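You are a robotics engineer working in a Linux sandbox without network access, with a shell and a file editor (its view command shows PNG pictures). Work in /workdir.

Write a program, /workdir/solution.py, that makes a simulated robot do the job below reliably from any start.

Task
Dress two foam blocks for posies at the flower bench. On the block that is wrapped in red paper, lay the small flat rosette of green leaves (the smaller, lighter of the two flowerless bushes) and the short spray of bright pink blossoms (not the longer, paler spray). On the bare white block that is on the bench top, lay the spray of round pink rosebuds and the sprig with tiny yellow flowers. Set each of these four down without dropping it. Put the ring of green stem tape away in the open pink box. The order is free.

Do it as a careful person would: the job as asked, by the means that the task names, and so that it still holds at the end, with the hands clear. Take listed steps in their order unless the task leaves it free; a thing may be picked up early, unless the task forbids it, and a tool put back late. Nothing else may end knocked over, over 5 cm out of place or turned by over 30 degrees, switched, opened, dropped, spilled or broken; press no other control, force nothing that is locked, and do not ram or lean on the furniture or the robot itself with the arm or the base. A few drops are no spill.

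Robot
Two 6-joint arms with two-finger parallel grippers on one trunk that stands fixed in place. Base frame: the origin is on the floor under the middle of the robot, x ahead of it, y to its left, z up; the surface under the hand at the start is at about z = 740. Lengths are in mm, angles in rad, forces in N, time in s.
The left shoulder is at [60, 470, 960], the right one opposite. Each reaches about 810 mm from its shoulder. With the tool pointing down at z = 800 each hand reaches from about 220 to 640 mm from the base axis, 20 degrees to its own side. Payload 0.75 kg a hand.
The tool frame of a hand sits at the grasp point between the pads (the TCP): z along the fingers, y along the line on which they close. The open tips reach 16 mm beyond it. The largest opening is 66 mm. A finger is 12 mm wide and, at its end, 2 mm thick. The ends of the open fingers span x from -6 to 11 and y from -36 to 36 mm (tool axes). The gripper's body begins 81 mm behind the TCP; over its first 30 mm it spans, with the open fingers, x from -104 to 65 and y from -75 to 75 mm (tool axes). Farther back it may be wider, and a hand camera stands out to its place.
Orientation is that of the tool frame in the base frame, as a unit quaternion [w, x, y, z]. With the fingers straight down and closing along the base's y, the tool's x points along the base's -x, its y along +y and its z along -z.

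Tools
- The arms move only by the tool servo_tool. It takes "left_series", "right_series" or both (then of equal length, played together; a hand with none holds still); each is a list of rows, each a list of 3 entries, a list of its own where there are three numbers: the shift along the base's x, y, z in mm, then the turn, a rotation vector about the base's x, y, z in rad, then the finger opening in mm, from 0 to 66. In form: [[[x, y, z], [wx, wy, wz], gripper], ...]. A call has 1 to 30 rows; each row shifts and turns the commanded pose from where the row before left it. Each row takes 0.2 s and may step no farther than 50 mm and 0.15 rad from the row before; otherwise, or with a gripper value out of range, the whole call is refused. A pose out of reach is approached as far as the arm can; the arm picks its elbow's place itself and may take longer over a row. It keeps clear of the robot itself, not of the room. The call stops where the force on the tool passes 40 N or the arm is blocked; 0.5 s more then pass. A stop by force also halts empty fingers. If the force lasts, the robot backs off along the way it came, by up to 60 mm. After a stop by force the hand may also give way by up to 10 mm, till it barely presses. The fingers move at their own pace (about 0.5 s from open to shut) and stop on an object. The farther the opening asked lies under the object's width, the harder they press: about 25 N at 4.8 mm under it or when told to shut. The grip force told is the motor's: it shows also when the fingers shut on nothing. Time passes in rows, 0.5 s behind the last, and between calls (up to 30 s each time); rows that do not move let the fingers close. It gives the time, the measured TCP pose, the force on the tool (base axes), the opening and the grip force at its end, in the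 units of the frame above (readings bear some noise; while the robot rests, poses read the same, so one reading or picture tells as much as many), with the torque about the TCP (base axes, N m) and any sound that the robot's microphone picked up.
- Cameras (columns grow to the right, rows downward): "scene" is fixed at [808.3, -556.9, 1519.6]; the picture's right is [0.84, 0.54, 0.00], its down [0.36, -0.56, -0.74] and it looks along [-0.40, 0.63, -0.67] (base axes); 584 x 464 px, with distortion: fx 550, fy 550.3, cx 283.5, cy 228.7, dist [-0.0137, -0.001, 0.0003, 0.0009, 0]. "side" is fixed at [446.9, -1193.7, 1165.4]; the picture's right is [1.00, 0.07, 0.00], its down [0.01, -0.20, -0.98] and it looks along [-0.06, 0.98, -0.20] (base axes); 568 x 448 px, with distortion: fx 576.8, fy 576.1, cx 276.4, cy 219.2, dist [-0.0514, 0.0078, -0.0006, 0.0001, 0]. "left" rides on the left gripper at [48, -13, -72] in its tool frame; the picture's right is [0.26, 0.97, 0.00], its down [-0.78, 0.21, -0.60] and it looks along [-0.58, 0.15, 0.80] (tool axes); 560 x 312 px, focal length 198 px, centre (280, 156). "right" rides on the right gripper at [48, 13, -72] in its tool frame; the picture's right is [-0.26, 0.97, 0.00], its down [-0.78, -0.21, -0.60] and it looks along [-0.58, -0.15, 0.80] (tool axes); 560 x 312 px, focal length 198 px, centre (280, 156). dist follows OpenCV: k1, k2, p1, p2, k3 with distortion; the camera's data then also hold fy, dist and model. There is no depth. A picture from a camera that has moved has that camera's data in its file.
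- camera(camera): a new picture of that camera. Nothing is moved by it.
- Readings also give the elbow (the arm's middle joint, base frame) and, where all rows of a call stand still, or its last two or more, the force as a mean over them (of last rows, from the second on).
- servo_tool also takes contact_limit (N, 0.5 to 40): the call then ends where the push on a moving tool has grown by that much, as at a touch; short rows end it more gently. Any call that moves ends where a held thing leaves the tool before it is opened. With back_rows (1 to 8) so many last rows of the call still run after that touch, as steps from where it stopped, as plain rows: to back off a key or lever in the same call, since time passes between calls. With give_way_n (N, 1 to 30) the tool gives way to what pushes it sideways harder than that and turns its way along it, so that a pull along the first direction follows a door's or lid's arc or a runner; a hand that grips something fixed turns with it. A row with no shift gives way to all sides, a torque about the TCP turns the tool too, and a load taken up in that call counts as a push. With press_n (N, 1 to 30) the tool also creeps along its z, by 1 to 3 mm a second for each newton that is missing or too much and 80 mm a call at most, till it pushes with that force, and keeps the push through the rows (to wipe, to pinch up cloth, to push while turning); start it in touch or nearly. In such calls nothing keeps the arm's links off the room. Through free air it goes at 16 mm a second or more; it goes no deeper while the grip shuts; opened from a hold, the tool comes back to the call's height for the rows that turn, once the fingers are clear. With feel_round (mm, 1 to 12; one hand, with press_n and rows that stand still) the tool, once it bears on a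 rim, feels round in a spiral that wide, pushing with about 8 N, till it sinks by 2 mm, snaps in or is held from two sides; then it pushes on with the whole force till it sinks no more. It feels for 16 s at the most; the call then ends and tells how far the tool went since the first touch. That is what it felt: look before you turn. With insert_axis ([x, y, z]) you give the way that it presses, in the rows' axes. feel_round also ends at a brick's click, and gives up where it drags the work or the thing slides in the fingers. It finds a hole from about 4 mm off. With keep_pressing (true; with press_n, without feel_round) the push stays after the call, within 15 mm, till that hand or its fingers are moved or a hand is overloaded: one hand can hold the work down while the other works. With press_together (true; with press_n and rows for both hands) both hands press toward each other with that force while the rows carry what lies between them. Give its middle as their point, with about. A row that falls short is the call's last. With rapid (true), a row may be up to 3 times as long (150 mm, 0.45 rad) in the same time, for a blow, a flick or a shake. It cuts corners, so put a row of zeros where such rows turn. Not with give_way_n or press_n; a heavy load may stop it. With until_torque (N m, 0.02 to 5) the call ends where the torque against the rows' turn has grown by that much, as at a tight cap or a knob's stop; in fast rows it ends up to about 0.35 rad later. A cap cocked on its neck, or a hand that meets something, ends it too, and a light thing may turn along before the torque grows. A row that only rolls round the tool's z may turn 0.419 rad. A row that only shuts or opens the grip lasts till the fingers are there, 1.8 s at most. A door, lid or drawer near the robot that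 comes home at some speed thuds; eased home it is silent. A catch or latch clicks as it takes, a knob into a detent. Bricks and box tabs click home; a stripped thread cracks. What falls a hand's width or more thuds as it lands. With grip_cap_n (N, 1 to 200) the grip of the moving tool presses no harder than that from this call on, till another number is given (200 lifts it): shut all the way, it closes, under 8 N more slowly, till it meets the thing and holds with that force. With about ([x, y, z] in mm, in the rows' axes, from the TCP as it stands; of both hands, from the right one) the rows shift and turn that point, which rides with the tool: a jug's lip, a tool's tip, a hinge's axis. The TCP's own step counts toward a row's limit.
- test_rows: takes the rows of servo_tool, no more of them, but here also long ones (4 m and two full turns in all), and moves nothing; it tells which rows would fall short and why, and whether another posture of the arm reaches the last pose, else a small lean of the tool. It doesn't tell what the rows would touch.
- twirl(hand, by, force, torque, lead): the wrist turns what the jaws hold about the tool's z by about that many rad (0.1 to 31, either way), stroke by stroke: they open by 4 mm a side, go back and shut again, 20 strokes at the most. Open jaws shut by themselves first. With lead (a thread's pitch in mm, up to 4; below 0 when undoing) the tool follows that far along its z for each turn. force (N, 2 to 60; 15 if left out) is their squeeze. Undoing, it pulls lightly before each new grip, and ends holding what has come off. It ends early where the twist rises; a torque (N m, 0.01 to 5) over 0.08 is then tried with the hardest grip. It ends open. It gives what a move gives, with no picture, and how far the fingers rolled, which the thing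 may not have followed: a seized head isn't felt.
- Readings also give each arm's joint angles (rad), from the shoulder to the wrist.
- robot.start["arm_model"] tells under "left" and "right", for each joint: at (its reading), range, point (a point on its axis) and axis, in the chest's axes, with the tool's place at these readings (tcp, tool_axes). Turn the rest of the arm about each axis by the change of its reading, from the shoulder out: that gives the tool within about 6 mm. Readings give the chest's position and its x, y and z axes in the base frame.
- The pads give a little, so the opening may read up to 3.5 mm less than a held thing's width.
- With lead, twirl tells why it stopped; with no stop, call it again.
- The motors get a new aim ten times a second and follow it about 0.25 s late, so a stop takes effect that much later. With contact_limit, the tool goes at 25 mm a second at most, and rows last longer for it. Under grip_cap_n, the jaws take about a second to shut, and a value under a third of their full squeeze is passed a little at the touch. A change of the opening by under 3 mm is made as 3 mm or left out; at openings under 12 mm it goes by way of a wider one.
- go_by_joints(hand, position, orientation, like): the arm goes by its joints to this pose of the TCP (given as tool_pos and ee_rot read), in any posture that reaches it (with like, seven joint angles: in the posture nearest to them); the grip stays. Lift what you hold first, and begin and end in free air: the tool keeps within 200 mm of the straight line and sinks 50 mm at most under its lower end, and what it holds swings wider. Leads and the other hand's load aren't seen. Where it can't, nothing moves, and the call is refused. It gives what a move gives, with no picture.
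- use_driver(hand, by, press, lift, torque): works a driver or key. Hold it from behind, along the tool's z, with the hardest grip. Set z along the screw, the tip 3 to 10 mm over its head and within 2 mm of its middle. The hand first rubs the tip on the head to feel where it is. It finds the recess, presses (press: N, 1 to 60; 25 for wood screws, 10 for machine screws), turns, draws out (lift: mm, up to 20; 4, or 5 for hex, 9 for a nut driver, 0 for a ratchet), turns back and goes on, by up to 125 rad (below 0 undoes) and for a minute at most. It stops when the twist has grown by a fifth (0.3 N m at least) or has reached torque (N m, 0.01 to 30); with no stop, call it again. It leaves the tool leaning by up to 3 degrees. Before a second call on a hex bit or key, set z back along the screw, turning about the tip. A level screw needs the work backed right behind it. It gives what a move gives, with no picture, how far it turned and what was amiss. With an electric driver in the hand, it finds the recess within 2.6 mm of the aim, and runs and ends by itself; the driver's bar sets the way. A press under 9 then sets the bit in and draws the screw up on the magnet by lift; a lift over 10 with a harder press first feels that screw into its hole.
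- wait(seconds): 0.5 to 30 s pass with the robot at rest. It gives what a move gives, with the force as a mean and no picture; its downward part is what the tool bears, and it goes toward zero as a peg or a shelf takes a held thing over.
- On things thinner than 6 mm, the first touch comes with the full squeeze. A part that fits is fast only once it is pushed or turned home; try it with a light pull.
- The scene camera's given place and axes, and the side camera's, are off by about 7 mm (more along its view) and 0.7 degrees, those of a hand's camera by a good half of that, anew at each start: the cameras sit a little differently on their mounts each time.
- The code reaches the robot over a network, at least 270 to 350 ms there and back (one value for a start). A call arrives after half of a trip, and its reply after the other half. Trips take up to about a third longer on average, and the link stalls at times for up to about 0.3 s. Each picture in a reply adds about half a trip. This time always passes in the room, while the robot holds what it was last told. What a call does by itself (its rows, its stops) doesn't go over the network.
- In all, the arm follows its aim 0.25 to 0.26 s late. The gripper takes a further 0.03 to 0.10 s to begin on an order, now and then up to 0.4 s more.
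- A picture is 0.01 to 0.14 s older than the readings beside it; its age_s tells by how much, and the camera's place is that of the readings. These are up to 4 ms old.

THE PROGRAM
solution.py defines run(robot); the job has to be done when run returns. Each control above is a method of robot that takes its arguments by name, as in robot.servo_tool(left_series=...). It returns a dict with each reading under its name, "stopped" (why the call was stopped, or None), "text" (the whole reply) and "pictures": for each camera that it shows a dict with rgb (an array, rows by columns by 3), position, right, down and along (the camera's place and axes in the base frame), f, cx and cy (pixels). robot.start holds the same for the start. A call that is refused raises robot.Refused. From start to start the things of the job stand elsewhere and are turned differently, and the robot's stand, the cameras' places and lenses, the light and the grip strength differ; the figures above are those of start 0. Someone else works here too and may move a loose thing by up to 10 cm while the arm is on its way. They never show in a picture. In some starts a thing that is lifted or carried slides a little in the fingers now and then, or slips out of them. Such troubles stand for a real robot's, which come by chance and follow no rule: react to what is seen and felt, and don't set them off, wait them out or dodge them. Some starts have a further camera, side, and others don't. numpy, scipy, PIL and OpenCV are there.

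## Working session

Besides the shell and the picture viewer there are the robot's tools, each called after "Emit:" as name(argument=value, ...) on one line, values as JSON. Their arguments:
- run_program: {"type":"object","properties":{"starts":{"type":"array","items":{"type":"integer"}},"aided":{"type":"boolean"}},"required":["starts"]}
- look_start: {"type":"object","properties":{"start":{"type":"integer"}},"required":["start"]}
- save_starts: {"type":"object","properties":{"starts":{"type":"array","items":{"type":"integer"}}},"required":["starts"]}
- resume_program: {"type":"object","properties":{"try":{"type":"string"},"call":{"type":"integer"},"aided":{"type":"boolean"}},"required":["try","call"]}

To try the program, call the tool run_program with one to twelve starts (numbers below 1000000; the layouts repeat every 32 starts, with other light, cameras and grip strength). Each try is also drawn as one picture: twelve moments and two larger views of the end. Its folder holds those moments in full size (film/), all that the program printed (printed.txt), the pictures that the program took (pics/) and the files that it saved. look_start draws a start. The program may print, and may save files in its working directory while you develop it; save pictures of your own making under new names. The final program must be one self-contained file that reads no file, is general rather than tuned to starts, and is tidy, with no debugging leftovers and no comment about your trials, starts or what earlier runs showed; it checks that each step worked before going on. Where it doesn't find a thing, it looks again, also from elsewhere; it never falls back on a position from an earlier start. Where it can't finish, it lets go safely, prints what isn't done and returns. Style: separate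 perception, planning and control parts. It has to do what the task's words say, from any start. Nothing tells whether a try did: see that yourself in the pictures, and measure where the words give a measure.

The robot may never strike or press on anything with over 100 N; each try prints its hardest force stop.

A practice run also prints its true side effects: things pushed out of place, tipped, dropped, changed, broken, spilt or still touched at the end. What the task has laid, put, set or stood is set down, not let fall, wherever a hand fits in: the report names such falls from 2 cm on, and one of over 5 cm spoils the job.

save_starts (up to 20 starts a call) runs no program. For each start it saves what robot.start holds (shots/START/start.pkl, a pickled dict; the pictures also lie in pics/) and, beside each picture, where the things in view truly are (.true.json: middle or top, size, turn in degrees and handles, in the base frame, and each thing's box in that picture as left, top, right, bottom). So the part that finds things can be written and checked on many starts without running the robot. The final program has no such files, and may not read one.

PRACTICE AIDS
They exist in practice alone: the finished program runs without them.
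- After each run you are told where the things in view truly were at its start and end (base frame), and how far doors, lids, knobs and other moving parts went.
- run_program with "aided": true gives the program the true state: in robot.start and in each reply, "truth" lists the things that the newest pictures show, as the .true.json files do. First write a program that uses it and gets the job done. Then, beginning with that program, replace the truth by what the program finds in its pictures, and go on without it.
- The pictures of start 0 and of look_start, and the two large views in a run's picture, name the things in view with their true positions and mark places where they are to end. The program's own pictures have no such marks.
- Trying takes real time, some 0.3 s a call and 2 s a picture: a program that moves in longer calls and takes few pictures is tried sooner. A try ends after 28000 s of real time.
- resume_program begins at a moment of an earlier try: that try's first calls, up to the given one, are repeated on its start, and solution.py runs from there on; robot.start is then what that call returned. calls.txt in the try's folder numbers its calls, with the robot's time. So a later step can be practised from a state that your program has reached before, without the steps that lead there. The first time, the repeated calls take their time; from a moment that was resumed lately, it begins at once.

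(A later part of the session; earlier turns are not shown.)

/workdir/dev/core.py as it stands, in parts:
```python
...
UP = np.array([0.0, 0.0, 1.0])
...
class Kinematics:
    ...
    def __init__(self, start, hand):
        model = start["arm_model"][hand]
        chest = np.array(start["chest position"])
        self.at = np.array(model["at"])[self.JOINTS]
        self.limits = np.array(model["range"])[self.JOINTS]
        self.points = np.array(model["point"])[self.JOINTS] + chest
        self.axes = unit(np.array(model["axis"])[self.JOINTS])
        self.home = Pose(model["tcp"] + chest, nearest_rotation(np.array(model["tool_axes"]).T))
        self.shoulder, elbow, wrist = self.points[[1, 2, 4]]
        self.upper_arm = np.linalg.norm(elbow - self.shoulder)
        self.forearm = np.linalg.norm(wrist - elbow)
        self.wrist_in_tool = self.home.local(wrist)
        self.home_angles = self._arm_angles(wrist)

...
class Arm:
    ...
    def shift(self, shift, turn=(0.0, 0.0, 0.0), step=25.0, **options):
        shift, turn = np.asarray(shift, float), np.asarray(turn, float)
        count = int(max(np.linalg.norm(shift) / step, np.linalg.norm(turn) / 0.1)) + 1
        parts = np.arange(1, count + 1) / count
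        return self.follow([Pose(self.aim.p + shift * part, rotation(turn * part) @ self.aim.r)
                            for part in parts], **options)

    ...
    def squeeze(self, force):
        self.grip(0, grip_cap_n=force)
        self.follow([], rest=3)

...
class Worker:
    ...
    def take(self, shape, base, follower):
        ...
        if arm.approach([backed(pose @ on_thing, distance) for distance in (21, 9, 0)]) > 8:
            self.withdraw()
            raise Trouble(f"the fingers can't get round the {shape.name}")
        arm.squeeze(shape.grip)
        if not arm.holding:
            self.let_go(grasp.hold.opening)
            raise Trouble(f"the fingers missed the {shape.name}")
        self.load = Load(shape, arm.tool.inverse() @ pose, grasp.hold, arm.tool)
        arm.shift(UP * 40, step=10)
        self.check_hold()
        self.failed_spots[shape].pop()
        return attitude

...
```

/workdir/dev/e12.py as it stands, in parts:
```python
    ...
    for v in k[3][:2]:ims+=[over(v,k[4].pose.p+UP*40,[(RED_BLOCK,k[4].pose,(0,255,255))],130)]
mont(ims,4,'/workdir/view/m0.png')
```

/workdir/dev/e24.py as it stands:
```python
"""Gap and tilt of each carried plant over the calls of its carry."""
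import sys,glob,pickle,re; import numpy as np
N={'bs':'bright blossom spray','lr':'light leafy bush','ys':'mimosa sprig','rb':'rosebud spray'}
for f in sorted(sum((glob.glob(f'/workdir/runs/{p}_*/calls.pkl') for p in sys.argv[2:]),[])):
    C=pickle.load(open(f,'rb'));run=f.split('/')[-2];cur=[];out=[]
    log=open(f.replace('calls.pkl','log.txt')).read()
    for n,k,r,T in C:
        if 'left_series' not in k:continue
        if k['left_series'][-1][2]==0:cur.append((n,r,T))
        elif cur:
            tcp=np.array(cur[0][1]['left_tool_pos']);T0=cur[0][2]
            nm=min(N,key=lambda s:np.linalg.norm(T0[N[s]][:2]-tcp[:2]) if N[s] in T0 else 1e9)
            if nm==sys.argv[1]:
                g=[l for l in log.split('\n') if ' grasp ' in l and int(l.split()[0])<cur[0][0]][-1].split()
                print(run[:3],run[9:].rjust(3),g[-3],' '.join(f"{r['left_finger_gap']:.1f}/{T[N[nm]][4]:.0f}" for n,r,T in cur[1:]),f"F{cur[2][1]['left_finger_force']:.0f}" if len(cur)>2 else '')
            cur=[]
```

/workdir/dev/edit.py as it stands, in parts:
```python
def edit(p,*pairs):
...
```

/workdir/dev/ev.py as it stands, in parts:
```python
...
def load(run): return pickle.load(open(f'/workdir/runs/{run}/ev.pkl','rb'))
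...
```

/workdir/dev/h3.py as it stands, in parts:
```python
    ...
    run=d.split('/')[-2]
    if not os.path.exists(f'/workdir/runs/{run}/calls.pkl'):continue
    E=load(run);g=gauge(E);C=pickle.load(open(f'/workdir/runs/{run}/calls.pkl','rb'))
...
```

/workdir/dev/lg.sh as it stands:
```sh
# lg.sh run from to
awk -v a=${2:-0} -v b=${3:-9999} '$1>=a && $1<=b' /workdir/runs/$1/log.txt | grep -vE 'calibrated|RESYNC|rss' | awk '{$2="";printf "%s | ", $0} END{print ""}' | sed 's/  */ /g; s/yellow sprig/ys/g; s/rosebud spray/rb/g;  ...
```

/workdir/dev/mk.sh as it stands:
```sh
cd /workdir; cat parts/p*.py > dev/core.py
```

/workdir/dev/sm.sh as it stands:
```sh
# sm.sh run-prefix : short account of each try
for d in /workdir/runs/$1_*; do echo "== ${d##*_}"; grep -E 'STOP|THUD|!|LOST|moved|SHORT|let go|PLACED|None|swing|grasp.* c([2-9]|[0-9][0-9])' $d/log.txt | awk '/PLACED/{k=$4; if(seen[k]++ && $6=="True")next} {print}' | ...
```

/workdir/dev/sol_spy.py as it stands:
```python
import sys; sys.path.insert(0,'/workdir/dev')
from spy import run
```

```bash
cd /workdir; cat > dev/pm.py <<'E'
"""pm.py run first_call last_call : montage of the pictures taken between two calls."""
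import sys,glob,cv2,numpy as np,json
run,a,b=sys.argv[1],int(sys.argv[2]),int(sys.argv[3]);d=f'/workdir/runs/{run}'
calls=[l.split() for l in open(d+'/calls.txt') if 'camera' in l]
F=[f for f in sorted(glob.glob(d+'/pics/*.png')) if '/000_' not in f];print(len(calls),len(F))
ims=[]
for c,f in zip(calls[::-1],F[::-1]):
    if a<=int(c[0])<=b:
        im=cv2.resize(cv2.imread(f),None,fx=.62,fy=.62,interpolation=cv2.INTER_AREA);p=json.load(open(f[:-3]+'json'))['position']
        cv2.putText(im,f'{c[0]} {p[0]:.0f},{p[1]:.0f},{p[2]:.0f}',(3,188),0,.45,(255,255,255));ims.insert(0,im)
while len(ims)%4:ims.append(ims[0]*0)
cv2.imwrite('/workdir/view/m0.png',np.vstack([np.hstack(ims[i:i+4]) for i in range(0,len(ims),4)]))
E
python3 dev/pm.py 032_start112 167 232
```

```text
82 82
```

View /workdir/view/m0.png

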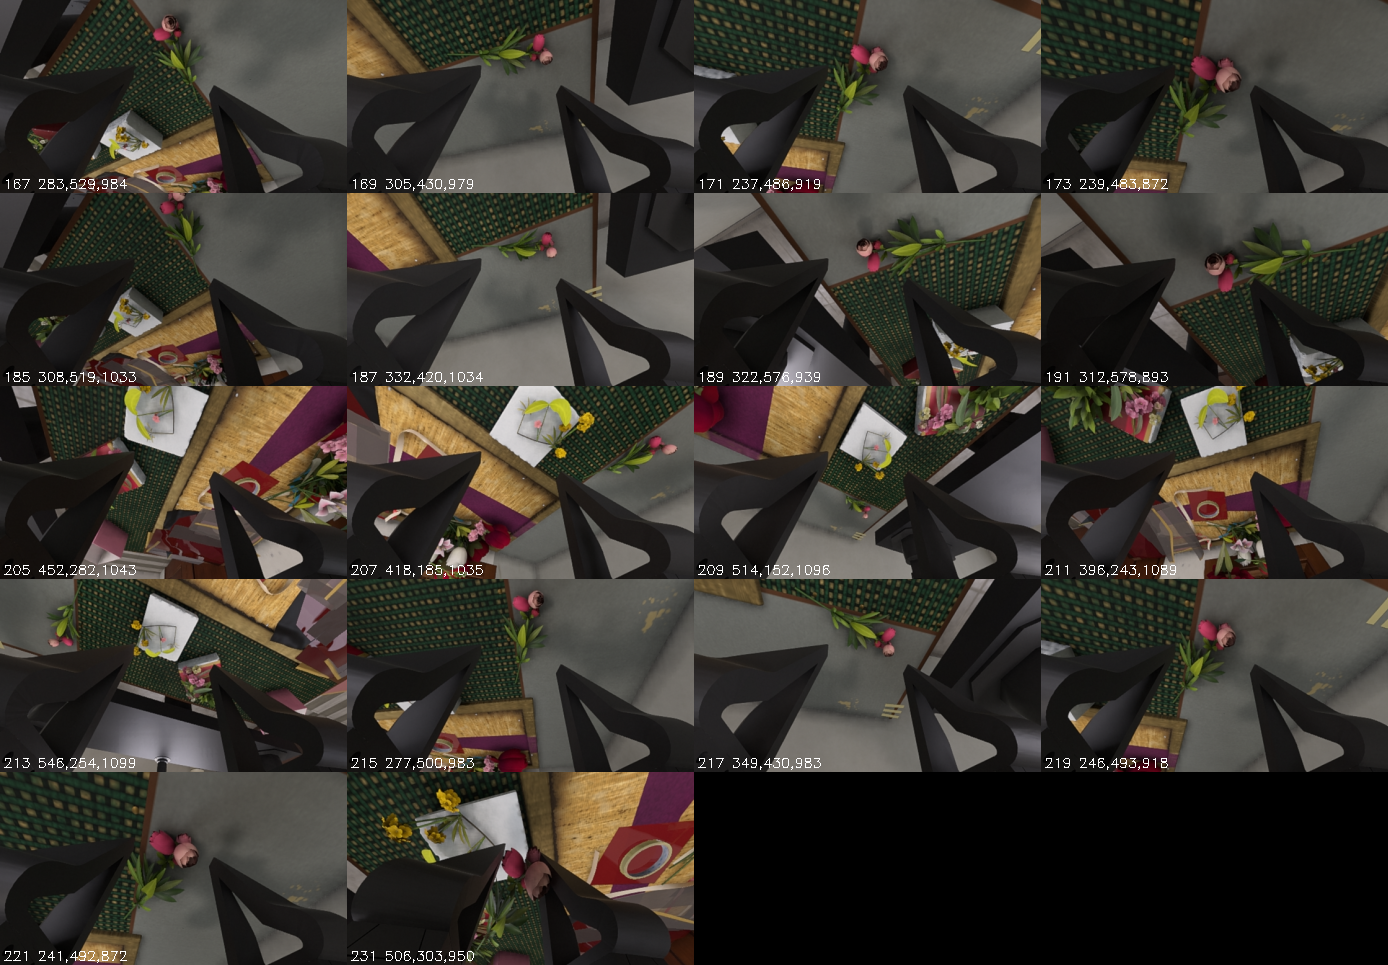

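```bash
cd /workdir; cat > dev/e27.py <<'E'
"""Duration, gaps and wrist force of each squeeze."""
import sys,glob,pickle; import numpy as np
N={'bs':'bright blossom spray','lr':'light leafy bush','ys':'mimosa sprig','rb':'rosebud spray'}
R={}
for f in sorted(sum((glob.glob(f'/workdir/runs/{p}_*/calls.pkl') for p in sys.argv[1:]),[])):
    C=pickle.load(open(f,'rb'));run=f.split('/')[-2]
    for i,(n,k,r,T) in enumerate(C):
        if 'left_series' in k and k.get('grip_cap_n') and i+3<len(C):
            tcp=np.array(r['left_tool_pos']);nm=min(N,key=lambda s:np.linalg.norm(T[N[s]][:2]-tcp[:2]) if N[s] in T else 1e9)
            g=[C[j][2]['left_finger_gap'] for j in range(i-1,i+4)]
            R.setdefault(nm,[]).append((r['t']-C[i-1][2]['t'],run[:3]+'/'+run[9:],g,C[i-1][2]['left_wrist_force'][2],r['left_finger_force'],C[i+2][3][N[nm]][2]-T[N[nm]][2]))
for nm,r in R.items():
    r.sort(key=lambda x:-x[0]);print(nm,len(r),'median s',np.median([x[0] for x in r]).round(1))
    for x in r[:7 if nm=='rb' else 2]+r[len(r)//2:len(r)//2+1]:print(f'  {x[1]} {x[0]:.1f}s gaps',*[f'{g:.0f}' for g in x[2]],f'Fz{x[3]:.0f} grip{x[4]:.0f} rose{x[5]:.0f}')
E
python3 dev/e27.py 022 024 025 026 028; for d in runs/03[12]_*; do awk -v s=${d##*_} '{if(NR>1 && $2-p>5.7 && $2-p<6.3 && q>1 && q<1.7 && $4!="camera")printf "%s@%s ",s,$1; q=$2-p;p=$2}' $d/calls.txt; done
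```

```text
bs 43 median s 3.2
  025/100 4.5s gaps 42 13 12 10 8 Fz3 grip7 rose10
  026/90 4.1s gaps 42 0 0 0 42 Fz4 grip11 rose0
  026/95 3.2s gaps 42 15 13 12 10 Fz3 grip6 rose9
lr 42 median s 2.6
  026/90 3.1s gaps 44 18 18 14 14 Fz3 grip6 rose7
  026/88 2.9s gaps 66 46 46 46 46 Fz7 grip9 rose29
  026/95 2.6s gaps 66 46 46 46 46 Fz6 grip9 rose32
ys 41 median s 3.1
  024/79 3.8s gaps 44 15 13 10 10 Fz1 grip6 rose17
  024/78 3.6s gaps 43 15 14 12 10 Fz3 grip6 rose18
  025/90 3.1s gaps 42 15 13 11 8 Fz5 grip6 rose13
rb 40 median s 2.9
  022/67 6.1s gaps 66 59 59 40 0 Fz6 grip9 rose0
  024/84 6.0s gaps 66 54 53 42 32 Fz9 grip7 rose14
  025/99 5.4s gaps 66 42 41 38 31 Fz15 grip7 rose19
  022/65 3.9s gaps 51 19 17 12 9 Fz6 grip6 rose29
  026/88 3.7s gaps 66 40 36 32 29 Fz8 grip8 rose33
  022/64 3.6s gaps 66 42 38 34 28 Fz3 grip8 rose27
  024/79 3.5s gaps 66 40 36 32 28 Fz7 grip8 rose30
  028/98 2.9s gaps 66 41 37 33 28 Fz7 grip6 rose32
start104@191 start105@98 start107@132 start111@137 start112@178 start112@197 start115@42 start115@187 start119@135 
```

```bash
cd /workdir; cat > dev/t1.py <<'E'
from edit import edit
edit('parts/p7_job.py',
('''        arm.shift(UP * 40, step=10)
''','''        arm.shift(UP * 40, step=1.5)    # slowly: fingers that drag on the bench shut once free
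'''))
E
cd dev; python3 t1.py; cd ..; sh dev/mk.sh; awk 'length>100' dev/core.py; cp dev/sol_spy.py solution.py
```

```text
(no output)
```

Emit:
run_program(starts=[112,67,84,99,119], aided=true)

```text
start 112: the program ran to its end; ended at 595 s after 237 calls; force stops 0; side effects: none; picture: runs/033_start112/film.png
truly, at the start (base frame, mm): light leafy bush middle [277.0, 283.0, 766.0], turned -90.0 degrees; wrapped foam block middle [342.0, 62.0, 761.0], turned 131.0 degrees; rosebud spray middle [355.0, 477.0, 756.0], turned -55.0 degrees; foam block middle [440.0, 240.0, 763.0], turned -90.0 degrees; mimosa sprig middle [590.0, 68.0, 759.0], turned -91.0 degrees; bright blossom spray middle [735.0, 269.0, 766.0], turned -90.0 degrees; green stem tape middle [308.0, -99.0, 746.0], turned -94.0 degrees; gift box middle [330.0, -271.0, 788.0], turned 48.0 degrees; black paper offcut middle [607.0, -97.0, 744.0], its own corners [[533.0, -40.0, 756.0], [550.0, -155.0, 751.0], [675.0, -179.0, 741.0], [669.0, -15.0, 740.0]], 100% lying open; tool drawer middle [375.0, -98.0, 617.0], slid to 0.0 (shut 0.0, open 300.0); short maroon offcut middle [636.0, -109.0, 742.0], its own corners [[595.0, -81.0, 742.0], [580.0, -156.0, 748.0], [691.0, -184.0, 741.0], [678.0, -15.0, 740.0]], 100% lying open; gold wrapping sheet middle [587.0, -273.0, 747.0], its own corners [[499.0, -201.0, 750.0], [515.0, -362.0, 740.0], [674.0, -348.0, 740.0], [660.0, -184.0, 740.0]], 100% lying open
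truly, at the end (base frame, mm): light leafy bush middle [327.0, 31.0, 808.0], turned 51.0 degrees; wrapped foam block middle [340.0, 65.0, 761.0], turned 132.0 degrees; rosebud spray middle [455.0, 253.0, 808.0], turned 43.0 degrees; foam block middle [440.0, 240.0, 763.0], turned -90.0 degrees; mimosa sprig middle [409.0, 264.0, 802.0], turned -40.0 degrees; bright blossom spray middle [350.0, 80.0, 807.0], turned 159.0 degrees; green stem tape middle [330.0, -275.0, 750.0], turned -89.0 degrees; gift box middle [330.0, -271.0, 788.0], turned 48.0 degrees; gold wrapping sheet middle [587.0, -273.0, 747.0], its own corners [[499.0, -201.0, 750.0], [515.0, -362.0, 740.0], [674.0, -348.0, 740.0], [660.0, -184.0, 740.0]], 100% lying open; small grey offcut middle [640.0, -343.0, 747.0], its own corners [[617.0, -278.0, 754.0], [621.0, -346.0, 745.0], [662.0, -454.0, 741.0], [660.0, -293.0, 753.0]], 100% lying open
truly, parts that move: tool drawer slides from 0 (shut) to 300 (open) mm: 0 at the start, 0 to 0 on the way, 0 at the end

start 67: the program ran to its end; ended at 542 s after 224 calls; force stops 0; side effects: none; picture: runs/033_start67/film.png
truly, at the start (base frame, mm): light leafy bush middle [277.0, 283.0, 766.0], turned -90.0 degrees; wrapped foam block middle [410.0, 47.0, 761.0], turned 127.0 degrees; rosebud spray middle [442.0, 476.0, 759.0], turned 133.0 degrees; foam block middle [445.0, 239.0, 763.0], turned -8.0 degrees; mimosa sprig middle [590.0, 68.0, 760.0], turned -92.0 degrees; bright blossom spray middle [735.0, 269.0, 766.0], turned -90.0 degrees; green stem tape middle [276.0, -128.0, 746.0], turned 87.0 degrees; gift box middle [402.0, -340.0, 788.0], turned -13.0 degrees; black paper offcut middle [607.0, -97.0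, 744.0], its own corners [[533.0, -40.0, 756.0], [550.0, -155.0, 751.0], [675.0, -179.0, 741.0], [669.0, -15.0, 740.0]], 100% lying open; short maroon offcut middle [636.0, -109.0, 742.0], its own corners [[595.0, -81.0, 742.0], [580.0, -156.0, 748.0], [691.0, -184.0, 741.0], [678.0, -15.0, 740.0]], 100% lying open; gold wrapping sheet middle [587.0, -273.0, 747.0], its own corners [[499.0, -201.0, 750.0], [515.0, -362.0, 740.0], [674.0, -348.0, 740.0], [660.0, -184.0, 740.0]], 100% lying open
truly, at the end (base frame, mm): light leafy bush middle [450.0, 38.0, 815.0], turned 158.0 degrees; wrapped foam block middle [408.0, 50.0, 761.0], turned 126.0 degrees; rosebud spray middle [412.0, 238.0, 803.0], turned 143.0 degrees; foam block middle [445.0, 239.0, 763.0], turned -8.0 degrees; mimosa sprig middle [458.0, 275.0, 802.0], turned -136.0 degrees; bright blossom spray middle [398.0, 62.0, 806.0], turned -109.0 degrees; green stem tape middle [396.0, -347.0, 750.0], turned -78.0 degrees; gift box middle [402.0, -340.0, 788.0], turned -13.0 degrees; gold wrapping sheet middle [587.0, -273.0, 747.0], its own corners [[499.0, -201.0, 750.0], [515.0, -362.0, 740.0], [674.0, -348.0, 740.0], [660.0, -184.0, 740.0]], 100% lying open; small grey offcut middle [640.0, -343.0, 747.0], its own corners [[617.0, -278.0, 754.0], [621.0, -346.0, 745.0], [662.0, -454.0, 741.0], [660.0, -293.0, 753.0]], 100% lying open

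start 84: the program ran to its end; ended at 495 s after 214 calls; force stops 0; side effects: none; picture: runs/033_start84/film.png
truly, at the start (base frame, mm): light leafy bush middle [277.0, 383.0, 766.0], turned -90.0 degrees; wrapped foam block middle [392.0, 170.0, 761.0], turned 129.0 degrees; rosebud spray middle [391.0, 533.0, 756.0], turned 5.0 degrees; foam block middle [444.0, 367.0, 763.0], turned 174.0 degrees; mimosa sprig middle [590.0, 168.0, 759.0], turned -91.0 degrees; bright blossom spray middle [735.0, 370.0, 766.0], turned -90.0 degrees; green stem tape middle [399.0, -45.0, 746.0], turned 30.0 degrees; gift box middle [364.0, -217.0, 788.0], turned 44.0 degrees; small grey offcut middle [640.0, -243.0, 747.0], its own corners [[617.0, -178.0, 754.0], [622.0, -246.0, 745.0], [662.0, -354.0, 741.0], [660.0, -193.0, 753.0]], 100% lying open; ribbon drawer middle [375.0, 545.0, 617.0], slid to 0.0 (shut 0.0, open 300.0)
truly, at the end (base frame, mm): light leafy bush middle [412.0, 219.0, 814.0], turned -129.0 degrees; wrapped foam block middle [391.0, 169.0, 761.0], turned 128.0 degrees; rosebud spray middle [472.0, 375.0, 805.0], turned -89.0 degrees; foam block middle [444.0, 367.0, 763.0], turned 174.0 degrees; mimosa sprig middle [411.0, 353.0, 802.0], turned 55.0 degrees; bright blossom spray middle [367.0, 166.0, 806.0], turned -22.0 degrees; green stem tape middle [358.0, -224.0, 750.0], turned -95.0 degrees; gift box middle [364.0, -217.0, 788.0], turned 44.0 degrees; ribbon drawer middle [375.0, 545.0, 617.0], slid to 0.0 (shut 0.0, open 300.0)
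truly, parts that move: ribbon drawer slides from 0 (shut) to 300 (open) mm: 0 at the start, 0 to 0 on the way, 0 at the end

start 99: the program ran to its end; ended at 498 s after 212 calls; force stops 0; side effects: none; picture: runs/033_start99/film.png
truly, at the start (base frame, mm): light leafy bush middle [277.0, 283.0, 766.0], turned -90.0 degrees; wrapped foam block middle [410.0, 47.0, 761.0], turned 127.0 degrees; rosebud spray middle [442.0, 476.0, 759.0], turned 133.0 degrees; foam block middle [445.0, 239.0, 763.0], turned -8.0 degrees; mimosa sprig middle [590.0, 68.0, 760.0], turned -92.0 degrees; bright blossom spray middle [735.0, 270.0, 766.0], turned -90.0 degrees; green stem tape middle [276.0, -128.0, 746.0], turned 87.0 degrees; gift box middle [402.0, -340.0, 788.0], turned -13.0 degrees; black paper offcut middle [607.0, -97.0, 744.0], its own corners [[533.0, -40.0, 756.0], [550.0, -154.0, 751.0], [675.0, -179.0, 741.0], [669.0, -15.0, 740.0]], 100% lying open; short maroon offcut middle [636.0, -109.0, 742.0], its own corners [[595.0, -81.0, 742.0], [580.0, -156.0, 748.0], [691.0, -184.0, 741.0], [678.0, -15.0, 740.0]], 100% lying open; gold wrapping sheet middle [587.0, -273.0, 747.0], its own corners [[499.0, -201.0, 750.0], [515.0, -362.0, 740.0], [674.0, -348.0, 740.0], [660.0, -184.0, 740.0]], 100% lying open
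truly, at the end (base frame, mm): light leafy bush middle [450.0, 45.0, 807.0], turned -157.0 degrees; wrapped foam block middle [407.0, 49.0, 761.0], turned 126.0 degrees; rosebud spray middle [436.0, 220.0, 814.0], turned -70.0 degrees; foam block middle [445.0, 239.0, 763.0], turned -8.0 degrees; mimosa sprig middle [461.0, 261.0, 802.0], turned -150.0 degrees; bright blossom spray middle [389.0, 51.0, 805.0], turned -109.0 degrees; green stem tape middle [402.0, -341.0, 750.0], turned 29.0 degrees; gift box middle [402.0, -340.0, 788.0], turned -13.0 degrees; gold wrapping sheet middle [587.0, -273.0, 747.0], its own corners [[499.0, -201.0, 750.0], [515.0, -362.0, 740.0], [674.0, -348.0, 740.0], [660.0, -184.0, 740.0]], 100% lying open; small grey offcut middle [640.0, -343.0, 747.0], its own corners [[617.0, -278.0, 754.0], [622.0, -346.0, 745.0], [662.0, -454.0, 741.0], [660.0, -293.0, 753.0]], 100% lying open

start 119: the program ran to its end; ended at 524 s after 218 calls; force stops 0; side effects: none; picture: runs/033_start119/film.png
truly, at the start (base frame, mm): light leafy bush middle [277.0, 283.0, 766.0], turned -90.0 degrees; wrapped foam block middle [409.0, 15.0, 761.0], turned 35.0 degrees; rosebud spray middle [508.0, 447.0, 771.0], turned 135.0 degrees; foam block middle [440.0, 240.0, 763.0], turned -90.0 degrees; mimosa sprig middle [591.0, 68.0, 759.0], turned -89.0 degrees; bright blossom spray middle [735.0, 270.0, 766.0], turned -90.0 degrees; green stem tape middle [286.0, -155.0, 746.0], turned -167.0 degrees; gift box middle [420.0, -220.0, 788.0], turned -90.0 degrees; black paper offcut middle [607.0, -97.0, 744.0], its own corners [[533.0, -40.0, 756.0], [550.0, -154.0, 751.0], [675.0, -179.0, 741.0], [669.0, -15.0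, 740.0]], 100% lying open; short maroon offcut middle [636.0, -109.0, 742.0], its own corners [[595.0, -81.0, 742.0], [580.0, -156.0, 748.0], [691.0, -184.0, 741.0], [678.0, -15.0, 740.0]], 100% lying open; gold wrapping sheet middle [587.0, -273.0, 747.0], its own corners [[499.0, -201.0, 750.0], [515.0, -362.0, 740.0], [674.0, -348.0, 740.0], [660.0, -184.0, 740.0]], 100% lying open
truly, at the end (base frame, mm): light leafy bush middle [456.0, 1.0, 807.0], turned -179.0 degrees; wrapped foam block middle [408.0, 17.0, 761.0], turned 35.0 degrees; rosebud spray middle [416.0, 229.0, 809.0], turned -153.0 degrees; foam block middle [446.0, 241.0, 763.0], turned -90.0 degrees; mimosa sprig middle [468.0, 221.0, 802.0], turned 130.0 degrees; bright blossom spray middle [398.0, 26.0, 806.0], turned -119.0 degrees; green stem tape middle [409.0, -222.0, 750.0], turned -21.0 degrees; gift box middle [420.0, -220.0, 788.0], turned -90.0 degrees; gold wrapping sheet middle [587.0, -273.0, 747.0], its own corners [[499.0, -201.0, 750.0], [515.0, -362.0, 740.0], [674.0, -348.0, 740.0], [660.0, -184.0, 740.0]], 100% lying open; small grey offcut middle [640.0, -343.0, 747.0], its own corners [[617.0, -278.0, 754.0], [622.0, -346.0, 745.0], [662.0, -454.0, 741.0], [660.0, -293.0, 753.0]], 100% lying open
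```

```bash
cd /workdir; sh dev/sm.sh 033; python3 dev/e27.py 033 | tail -8; python3 dev/e24.py bs 033; sh dev/lg.sh 033_start112 160 215 | tr '|' '\n' | cut -c1-110 | head -24
```

```text
== start112
96 g9 z809 t13 3,-16> bs 5,-17,46 t8 | 134 g45 z810 t13 -15,33> lr -17,32,47 t7 | 164 g9 z807 t27 16,20> ys -22,-26,39 t28 | 194 g26 z809 t31 12,-24> rb -13,15,45 t34 | 
== start119
95 g9 z810 t12 -6,14> bs -4,13,45 t8 | 130 g45 z813 t3 30,-43> lr 30,-41,46 t3 | 163 g7 z801 t26 -14,-24> ys 18,21,39 t23 | 175 grasp rb hold4,24,12 c3.2 lean17 side19 | 193 g11 z814 t33 -11,30> rb 12,-30,46 t36 | 
== start67
93 g10 z808 t14 9,11> bs 16,2,45 t7 | 126 g45 z815 t15 -33,-26> lr -34,-27,54 t12 | 156 g8 z807 t26 -14,-25> ys 12,23,39 t23 | 185 g8 z818 t37 25,11> rb -33,-6,40 t15 | 
== start84
11 identify red block 5 None true 392,170,761,129,0 | 97 g9 z811 t16 -4,14> bs 12,20,45 t8 | 127 g47 z819 t23 20,-45> lr 26,-47,53 t16 | 159 g9 z804 t24 15,21> ys 26,19,39 t28 | 189 g28 z807 t26 -30,-5> rb -27,-11,42 t29 | 
== start99
97 g9 z805 t11 8,11> bs 13,14,44 t6 | 127 g45 z806 t15 -28,-31> lr -29,-32,46 t2 | 157 g9 z807 t27 -16,-24> ys 15,21,39 t28 | 187 g26 z813 t33 0,25> rb -6,-20,51 t42 | 
  033/119 3.0s gaps 43 16 12 8 8 Fz2 grip7 rose17
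rb 5 median s 3.2
  033/99 6.1s gaps 65 56 56 36 27 Fz16 grip7 rose19
  033/67 3.6s gaps 51 17 16 9 9 Fz5 grip6 rose29
  033/119 3.2s gaps 50 17 15 14 14 Fz5 grip6 rose25
  033/112 3.0s gaps 66 41 38 28 26 Fz8 grip7 rose33
  033/84 3.0s gaps 66 41 37 29 28 Fz7 grip5 rose30
  033/119 3.2s gaps 50 17 15 14 14 Fz5 grip6 rose25
033 112 lean31 13.5/9 10.3/11 9.9/15 9.9/14 9.8/13 9.8/14 9.8/14 9.8/13 9.8/12 F4
033 119 lean25 12.2/9 10.1/10 9.4/11 9.4/12 9.4/15 9.4/13 9.1/12 9.1/12 9.4/11 F4
033  67 lean31 13.6/10 11.4/13 10.7/13 10.6/15 10.6/17 10.6/15 10.6/14 10.6/14 10.4/17 F4
033  84 lean18 16.7/9 10.1/11 9.0/15 9.0/15 9.0/15 9.0/14 9.0/14 9.0/16 9.0/16 F4
033  99 lean31 12.6/9 10.1/9 9.4/10 9.4/12 9.4/13 9.4/11 9.4/11 9.4/11 9.4/11 9.4/14 F5
162 approach 3,-1,3 z 852 F 2,-2,7 
 164 let go gap9.4 420,260,807,-35,27 plan 16,20,46 y-36 
 165 ~ yellow 420,260,807,-35,27 -> 416,263,804,-35,25 
 172 PLACED ys True est 20,23,44 y-34 t5 true -22,-26,39 t28 
 176 grasp rb hold-48,-51,20 c0.8 lean6 slack0.37 side-67 
 187 squeeze gap37.5 
 188 ~ rosebud 354,476,756,-56,26 -> 347,475,789,-56,25 
 193 ~ yellow 414,262,802,-38,28 -> 414,262,802,-34,25 
 194 let go gap26.6 458,253,809,41,31 plan 12,-24,47 y-60 
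 196 ~ yellow 411,265,802,-36,27 -> 409,264,802,-40,28 
 202 id rb 2 L0.72 seen1.6 at 459,244,790 y30 t8 true 455,253,808,43,34 
 208 id rb 5 L0.74 seen3.9 at 458,244,790 y30 t9 true 455,253,808,43,34 
 208 PLACED rb True est 14,-18,51 y-59 t9 true -13,15,45 t34 
 212 id rb 2 L0.70 seen1.6 at 457,245,792 y31 t12 true 455,253,808,43,34 
 
```

```bash
cd /workdir && sh dev/mk.sh && cp dev/core.py solution.py && rm -rf __pycache__ && awk 'length>100' solution.py | wc -l && wc -l solution.py && diff solution.py dev/sol_031.py; python3 -c "import ast;ast.parse(open('solution.py').read())" && grep -n "open(\|pickle\|import " solution.py
```

```text
0
1656 solution.py
1529c1529
<         arm.shift(UP * 40, step=1.5)    # slowly: fingers that drag on the bench shut once free
---
>         arm.shift(UP * 40, step=10)
9:from collections import defaultdict, namedtuple
10:from copy import copy
12:import cv2
13:import numpy as np
14:from scipy.ndimage import maximum_filter1d, uniform_filter1d
15:from scipy.optimize import least_squares
16:from scipy.spatial.distance import cdist
17:from scipy.spatial.transform import Rotation
```

Emit:
run_program(starts=[120,121,122,123,124,125,126,127])

```text
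start 120: the program ran to its end; ended at 505 s after 209 calls; force stops 0; side effects: none; picture: runs/034_start120/film.png
truly, at the start (base frame, mm): light leafy bush middle [292.0, 305.0, 766.0], turned -8.0 degrees; wrapped foam block middle [344.0, 63.0, 761.0], turned 67.0 degrees; rosebud spray middle [354.0, 513.0, 756.0], turned -42.0 degrees; foam block middle [440.0, 240.0, 763.0], turned -90.0 degrees; mimosa sprig middle [590.0, 68.0, 759.0], turned -91.0 degrees; bright blossom spray middle [735.0, 269.0, 766.0], turned -90.0 degrees; green stem tape middle [286.0, -196.0, 746.0], turned -170.0 degrees; gift box middle [420.0, -220.0, 788.0], turned -90.0 degrees; black paper offcut middle [607.0, -97.0, 744.0], its own corners [[533.0, -40.0, 756.0], [550.0, -155.0, 751.0], [675.0, -179.0, 741.0], [669.0, -15.0, 740.0]], 100% lying open; short maroon offcut middle [636.0, -109.0, 742.0], its own corners [[595.0, -81.0, 742.0], [580.0, -156.0, 748.0], [691.0, -184.0, 741.0], [678.0, -15.0, 740.0]], 100% lying open; gold wrapping sheet middle [587.0, -273.0, 747.0], its own corners [[499.0, -201.0, 750.0], [515.0, -362.0, 740.0], [674.0, -348.0, 740.0], [660.0, -184.0, 740.0]], 100% lying open
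truly, at the end (base frame, mm): light leafy bush middle [379.0, 75.0, 807.0], turned 169.0 degrees; wrapped foam block middle [343.0, 66.0, 761.0], turned 67.0 degrees; rosebud spray middle [444.0, 206.0, 810.0], turned -172.0 degrees; foam block middle [439.0, 240.0, 763.0], turned -90.0 degrees; mimosa sprig middle [416.0, 265.0, 802.0], turned -31.0 degrees; bright blossom spray middle [326.0, 71.0, 807.0], turned -85.0 degrees; green stem tape middle [416.0, -229.0, 750.0], turned -17.0 degrees; gift box middle [420.0, -220.0, 788.0], turned -90.0 degrees; gold wrapping sheet middle [587.0, -273.0, 747.0], its own corners [[499.0, -201.0, 750.0], [515.0, -362.0, 740.0], [674.0, -348.0, 740.0], [660.0, -184.0, 740.0]], 100% lying open; small grey offcut middle [640.0, -343.0, 747.0], its own corners [[617.0, -278.0, 754.0], [621.0, -346.0, 745.0], [662.0, -454.0, 741.0], [660.0, -293.0, 753.0]], 100% lying open

start 121: the program ran to its end; ended at 492 s after 214 calls; force stops 0; side effects: none; picture: runs/034_start121/film.png
truly, at the start (base frame, mm): light leafy bush middle [277.0, 283.0, 766.0], turned -90.0 degrees; wrapped foam block middle [347.0, 32.0, 761.0], turned -23.0 degrees; rosebud spray middle [457.0, 447.0, 756.0], turned -100.0 degrees; foam block middle [425.0, 234.0, 763.0], turned -89.0 degrees; mimosa sprig middle [593.0, 67.0, 759.0], turned -87.0 degrees; bright blossom spray middle [735.0, 269.0, 766.0], turned -90.0 degrees; green stem tape middle [277.0, -142.0, 746.0], turned 3.0 degrees; gift box middle [422.0, -303.0, 788.0], turned -170.0 degrees; black paper offcut middle [607.0, -97.0, 744.0], its own corners [[533.0, -40.0, 756.0], [550.0, -154.0, 751.0], [675.0, -179.0, 741.0], [669.0, -15.0,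 740.0]], 100% lying open; short maroon offcut middle [636.0, -109.0, 742.0], its own corners [[595.0, -81.0, 742.0], [580.0, -156.0, 748.0], [691.0, -184.0, 741.0], [678.0, -15.0, 740.0]], 100% lying open; gold wrapping sheet middle [587.0, -273.0, 747.0], its own corners [[499.0, -201.0, 750.0], [515.0, -362.0, 740.0], [674.0, -348.0, 740.0], [660.0, -184.0, 740.0]], 100% lying open
truly, at the end (base frame, mm): light leafy bush middle [351.0, -5.0, 807.0], turned 88.0 degrees; wrapped foam block middle [343.0, 37.0, 761.0], turned -22.0 degrees; rosebud spray middle [411.0, 269.0, 798.0], turned 8.0 degrees; foam block middle [425.0, 234.0, 763.0], turned -89.0 degrees; mimosa sprig middle [450.0, 217.0, 802.0], turned 130.0 degrees; bright blossom spray middle [348.0, 54.0, 806.0], turned -171.0 degrees; green stem tape middle [417.0, -312.0, 750.0], turned 133.0 degrees; gift box middle [422.0, -303.0, 788.0], turned -170.0 degrees; gold wrapping sheet middle [587.0, -273.0, 747.0], its own corners [[499.0, -201.0, 750.0], [515.0, -362.0, 740.0], [674.0, -348.0, 740.0], [660.0, -184.0, 740.0]], 100% lying open; small grey offcut middle [640.0, -343.0, 747.0], its own corners [[617.0, -278.0, 754.0], [621.0, -346.0, 745.0], [662.0, -454.0, 741.0], [660.0, -293.0, 753.0]], 100% lying open

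start 122: the program ran to its end; ended at 523 s after 215 calls; force stops 0; side effects: none; picture: runs/034_start122/film.png
truly, at the start (base frame, mm): light leafy bush middle [256.0, 212.0, 766.0], turned -173.0 degrees; wrapped foam block middle [336.0, -20.0, 761.0], turned -63.0 degrees; rosebud spray middle [392.0, 477.0, 756.0], turned 70.0 degrees; foam block middle [398.0, 173.0, 763.0], turned 178.0 degrees; mimosa sprig middle [540.0, 18.0, 759.0], turned -91.0 degrees; bright blossom spray middle [685.0, 219.0, 766.0], turned -90.0 degrees; green stem tape middle [230.0, -170.0, 746.0], turned -90.0 degrees; gift box middle [281.0, -324.0, 788.0], turned 67.0 degrees; black paper offcut middle [557.0, -147.0, 744.0], its own corners [[483.0, -90.0, 756.0], [500.0, -204.0, 751.0], [625.0, -229.0, 741.0], [619.0, -65.0, 740.0]], 100% lying open; short maroon offcut middle [586.0, -159.0, 742.0], its own corners [[545.0, -131.0, 742.0], [530.0, -206.0, 748.0], [641.0, -234.0, 741.0], [628.0, -65.0, 740.0]], 100% lying open; gold wrapping sheet middle [537.0, -323.0, 747.0], its own corners [[449.0, -251.0, 750.0], [465.0, -412.0, 740.0], [624.0, -398.0, 740.0], [610.0, -234.0, 740.0]], 100% lying open; red wrapping square middle [676.0, 76.0, 740.0], its own corners [[621.0, 156.0, 740.0], [570.0, 27.0, 740.0], [742.0, -13.0, 740.0], [773.0, 133.0, 740.0]], 100% lying open; narrow tape roll middle [686.0, 71.0, 747.0], turned -90.0 degrees; free end of the tape middle [691.0, 70.0, 747.0], its own corners [[648.0, 92.0, 741.0], [648.0, 92.0, 752.0], [644.0, 58.0, 753.0], [644.0, 58.0, 741.0]], 34% lying open; lily stem middle [768.0, 111.0, 805.0], turned -87.0 degrees
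truly, at the end (base frame, mm): light leafy bush middle [388.0, -30.0, 807.0], turned 164.0 degrees; wrapped foam block middle [329.0, -19.0, 761.0], turned -64.0 degrees; rosebud spray middle [397.0, 202.0, 806.0], turned 112.0 degrees; foam block middle [398.0, 173.0, 763.0], turned 178.0 degrees; mimosa sprig middle [378.0, 148.0, 802.0], turned 34.0 degrees; bright blossom spray middle [314.0, -3.0, 806.0], turned -124.0 degrees; green stem tape middle [277.0, -331.0, 750.0], turned -16.0 degrees; gift box middle [281.0, -324.0, 788.0], turned 67.0 degrees; gold wrapping sheet middle [537.0, -323.0, 747.0], its own corners [[449.0, -251.0, 750.0], [465.0, -412.0, 740.0], [624.0, -398.0, 740.0], [610.0, -234.0, 740.0]], 100% lying open; small grey offcut middle [590.0, -393.0, 747.0], its own corners [[567.0, -328.0, 754.0], [571.0, -396.0, 745.0], [612.0, -504.0, 741.0], [610.0, -343.0, 753.0]], 100% lying open; long grey sheet middle [658.0, -408.0, 744.0], its own corners [[504.0, -302.0, 753.0], [476.0, -449.0, 740.0], [812.0, -514.0, 738.0], [840.0, -366.0, 747.0]], 100% lying open; gold-edged maroon offcut middle [679.0, -352.0, 749.0], its own corners [[529.0, -213.0, 748.0], [505.0, -380.0, 747.0], [844.0, -446.0, 742.0], [837.0, -369.0, 751.0]], 100% lying open

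start 123: the program ran to its end; ended at 506 s after 213 calls; force stops 0; side effects: none; picture: runs/034_start123/film.png
truly, at the start (base frame, mm): light leafy bush middle [277.0, 383.0, 766.0], turned -90.0 degrees; wrapped foam block middle [383.0, 175.0, 761.0], turned 134.0 degrees; rosebud spray middle [392.0, 617.0, 756.0], turned 42.0 degrees; foam block middle [429.0, 405.0, 763.0], turned 3.0 degrees; mimosa sprig middle [590.0, 168.0, 759.0], turned -91.0 degrees; bright blossom spray middle [735.0, 369.0, 766.0], turned -90.0 degrees; green stem tape middle [360.0, -94.0, 746.0], turned 111.0 degrees; gift box middle [394.0, -253.0, 788.0], turned -169.0 degrees; black paper offcut middle [607.0, 3.0, 744.0], its own corners [[533.0, 60.0, 756.0], [550.0, -55.0, 751.0], [675.0, -79.0, 741.0], [669.0, 85.0, 740.0]], 100% lying open
truly, at the end (base frame, mm): light leafy bush middle [397.0, 225.0, 814.0], turned -113.0 degrees; wrapped foam block middle [383.0, 176.0, 761.0], turned 134.0 degrees; rosebud spray middle [407.0, 393.0, 803.0], turned 144.0 degrees; foam block middle [420.0, 417.0, 763.0], turned 4.0 degrees; mimosa sprig middle [430.0, 442.0, 802.0], turned -115.0 degrees; bright blossom spray middle [371.0, 167.0, 806.0], turned -19.0 degrees; green stem tape middle [391.0, -262.0, 750.0], turned -15.0 degrees; gift box middle [394.0, -253.0, 788.0], turned -169.0 degrees

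start 124: the program ran to its end; ended at 498 s after 215 calls; force stops 0; side effects: none; picture: runs/034_start124/film.png
truly, at the start (base frame, mm): light leafy bush middle [277.0, 283.0, 766.0], turned -90.0 degrees; wrapped foam block middle [324.0, 81.0, 761.0], turned -84.0 degrees; rosebud spray middle [342.0, 437.0, 756.0], turned 164.0 degrees; foam block middle [432.0, 249.0, 763.0], turned -172.0 degrees; mimosa sprig middle [590.0, 68.0, 759.0], turned -91.0 degrees; bright blossom spray middle [735.0, 269.0, 766.0], turned -90.0 degrees; green stem tape middle [352.0, -74.0, 746.0], turned 64.0 degrees; gift box middle [388.0, -321.0, 788.0], turned -156.0 degrees; black paper offcut middle [607.0, -97.0, 744.0], its own corners [[533.0, -40.0, 756.0], [550.0, -155.0, 751.0], [675.0, -179.0, 741.0], [669.0, -15.0, 740.0]], 100% lying open
truly, at the end (base frame, mm): light leafy bush middle [280.0, 65.0, 815.0], turned 23.0 degrees; wrapped foam block middle [325.0, 81.0, 761.0], turned -84.0 degrees; rosebud spray middle [393.0, 236.0, 802.0], turned 106.0 degrees; foam block middle [432.0, 249.0, 763.0], turned -172.0 degrees; mimosa sprig middle [449.0, 267.0, 802.0], turned -114.0 degrees; bright blossom spray middle [343.0, 84.0, 807.0], turned 124.0 degrees; green stem tape middle [384.0, -329.0, 750.0], turned -134.0 degrees; gift box middle [388.0, -321.0, 788.0], turned -156.0 degrees; gold wrapping sheet middle [587.0, -273.0, 747.0], its own corners [[499.0, -201.0, 750.0], [515.0, -362.0, 740.0], [674.0, -348.0, 740.0], [660.0, -184.0, 740.0]], 100% lying open; small grey offcut middle [640.0, -343.0, 747.0], its own corners [[617.0, -278.0, 754.0], [621.0, -346.0, 745.0], [662.0, -454.0, 741.0], [660.0, -293.0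, 753.0]], 100% lying open

start 125: the program ran to its end; ended at 485 s after 207 calls; force stops 0; side effects: none; picture: runs/034_start125/film.png
truly, at the start (base frame, mm): light leafy bush middle [285.0, 300.0, 766.0], turned 177.0 degrees; wrapped foam block middle [383.0, 80.0, 761.0], turned -111.0 degrees; rosebud spray middle [389.0, 526.0, 756.0], turned -57.0 degrees; foam block middle [440.0, 240.0, 763.0], turned -90.0 degrees; mimosa sprig middle [590.0, 68.0, 759.0], turned -91.0 degrees; bright blossom spray middle [735.0, 270.0, 766.0], turned -90.0 degrees; green stem tape middle [366.0, -144.0, 746.0], turned 94.0 degrees; gift box middle [351.0, -326.0, 788.0], turned 66.0 degrees; tool drawer middle [375.0, -98.0, 617.0], slid to 0.0 (shut 0.0, open 300.0); black paper offcut middle [607.0, -97.0, 744.0], its own corners [[533.0, -40.0, 756.0], [550.0, -154.0, 751.0], [675.0, -178.0, 741.0], [669.0, -15.0, 740.0]], 100% lying open
truly, at the end (base frame, mm): light leafy bush middle [418.0, 86.0, 807.0], turned 169.0 degrees; wrapped foam block middle [383.0, 80.0, 761.0], turned -111.0 degrees; rosebud spray middle [457.0, 254.0, 809.0], turned 44.0 degrees; foam block middle [440.0, 240.0, 763.0], turned -90.0 degrees; mimosa sprig middle [412.0, 263.0, 802.0], turned -39.0 degrees; bright blossom spray middle [367.0, 86.0, 807.0], turned -89.0 degrees; green stem tape middle [349.0, -321.0, 750.0], turned -59.0 degrees; gift box middle [351.0, -326.0, 788.0], turned 66.0 degrees; gold wrapping sheet middle [587.0, -273.0, 747.0], its own corners [[499.0, -201.0, 750.0], [515.0, -362.0, 740.0], [674.0, -348.0, 740.0], [660.0, -184.0, 740.0]], 100% lying open; small grey offcut middle [640.0, -343.0, 747.0], its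 own corners [[617.0, -278.0, 754.0], [622.0, -346.0, 745.0], [662.0, -454.0, 741.0], [660.0, -293.0, 753.0]], 100% lying open
truly, parts that move: tool drawer slides from 0 (shut) to 300 (open) mm: 0 at the start, 0 to 0 on the way, 0 at the end

start 126: the program ran to its end; ended at 485 s after 210 calls; force stops 0; side effects: none; picture: runs/034_start126/film.png
truly, at the start (base frame, mm): light leafy bush middle [281.0, 234.0, 766.0], turned 0.0 degrees; wrapped foam block middle [399.0, 80.0, 761.0], turned -1.0 degrees; rosebud spray middle [412.0, 434.0, 756.0], turned -124.0 degrees; foam block middle [436.0, 231.0, 763.0], turned -95.0 degrees; mimosa sprig middle [590.0, 68.0, 759.0], turned -91.0 degrees; bright blossom spray middle [735.0, 270.0, 766.0], turned -90.0 degrees; green stem tape middle [367.0, -123.0, 746.0], turned -100.0 degrees; gift box middle [362.0, -261.0, 788.0], turned 177.0 degrees; black paper offcut middle [607.0, -97.0, 744.0], its own corners [[533.0, -40.0, 756.0], [550.0, -154.0, 751.0], [675.0, -178.0, 741.0], [669.0, -15.0, 740.0]], 100% lying open; short maroon offcut middle [636.0, -109.0, 742.0], its own corners [[595.0, -81.0, 742.0], [580.0, -156.0, 748.0], [691.0, -184.0, 741.0], [678.0, -15.0, 740.0]], 100% lying open; gold wrapping sheet middle [587.0, -273.0, 747.0], its own corners [[499.0, -201.0, 750.0], [515.0, -362.0, 740.0], [674.0, -348.0, 740.0], [660.0, -184.0, 740.0]], 100% lying open
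truly, at the end (base frame, mm): light leafy bush middle [414.0, 54.0, 809.0], turned 97.0 degrees; wrapped foam block middle [396.0, 83.0, 761.0], turned -1.0 degrees; rosebud spray middle [456.0, 241.0, 809.0], turned 40.0 degrees; foam block middle [436.0, 231.0, 763.0], turned -95.0 degrees; mimosa sprig middle [411.0, 254.0, 802.0], turned -44.0 degrees; bright blossom spray middle [393.0, 106.0, 807.0], turned -149.0 degrees; green stem tape middle [364.0, -269.0, 750.0], turned 65.0 degrees; gift box middle [362.0, -261.0, 788.0], turned 177.0 degrees; gold wrapping sheet middle [587.0, -273.0, 747.0], its own corners [[499.0, -201.0, 750.0], [515.0, -362.0, 740.0], [674.0, -348.0, 740.0], [660.0, -184.0, 740.0]], 100% lying open; small grey offcut middle [640.0, -343.0, 747.0], its own corners [[617.0, -278.0, 754.0], [622.0, -346.0, 745.0], [662.0, -454.0, 741.0], [660.0, -293.0, 753.0]], 100% lying open

start 127: the program ran to its end; ended at 515 s after 211 calls; force stops 0; side effects: none; picture: runs/034_start127/film.png
truly, at the start (base frame, mm): light leafy bush middle [277.0, 283.0, 766.0], turned -90.0 degrees; wrapped foam block middle [411.0, 47.0, 761.0], turned -88.0 degrees; rosebud spray middle [490.0, 406.0, 766.0], turned -158.0 degrees; foam block middle [440.0, 240.0, 763.0], turned -90.0 degrees; mimosa sprig middle [591.0, 68.0, 759.0], turned -90.0 degrees; bright blossom spray middle [735.0, 270.0, 766.0], turned -90.0 degrees; green stem tape middle [362.0, -90.0, 746.0], turned 91.0 degrees; gift box middle [354.0, -270.0, 788.0], turned 103.0 degrees
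truly, at the end (base frame, mm): light leafy bush middle [451.0, 66.0, 814.0], turned -171.0 degrees; wrapped foam block middle [408.0, 48.0, 761.0], turned -88.0 degrees; rosebud spray middle [467.0, 249.0, 809.0], turned 42.0 degrees; foam block middle [441.0, 241.0, 763.0], turned -90.0 degrees; mimosa sprig middle [416.0, 260.0, 802.0], turned -40.0 degrees; bright blossom spray middle [394.0, 51.0, 806.0], turned -61.0 degrees; green stem tape middle [345.0, -277.0, 750.0], turned -136.0 degrees; gift box middle [354.0, -270.0, 788.0], turned 103.0 degrees; gold wrapping sheet middle [587.0, -273.0, 747.0], its own corners [[499.0, -201.0, 750.0], [515.0, -362.0, 740.0], [674.0, -348.0, 740.0], [660.0, -184.0, 740.0]], 100% lying open; small grey offcut middle [640.0, -343.0, 747.0], its own corners [[617.0, -278.0, 754.0], [622.0, -346.0, 745.0], [662.0, -454.0, 741.0], [660.0, -293.0, 753.0]], 100% lying open
```

```bash
cd /workdir && cmp solution.py dev/core.py && cp solution.py dev/sol_034.py; for s in 120 121 122 123 124 125 126 127; do echo "== $s"; cat runs/034_start$s/printed.txt | head -20; done
```

```text
== 120
== 121
== 122
== 123
== 124
== 125
== 126
== 127
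```

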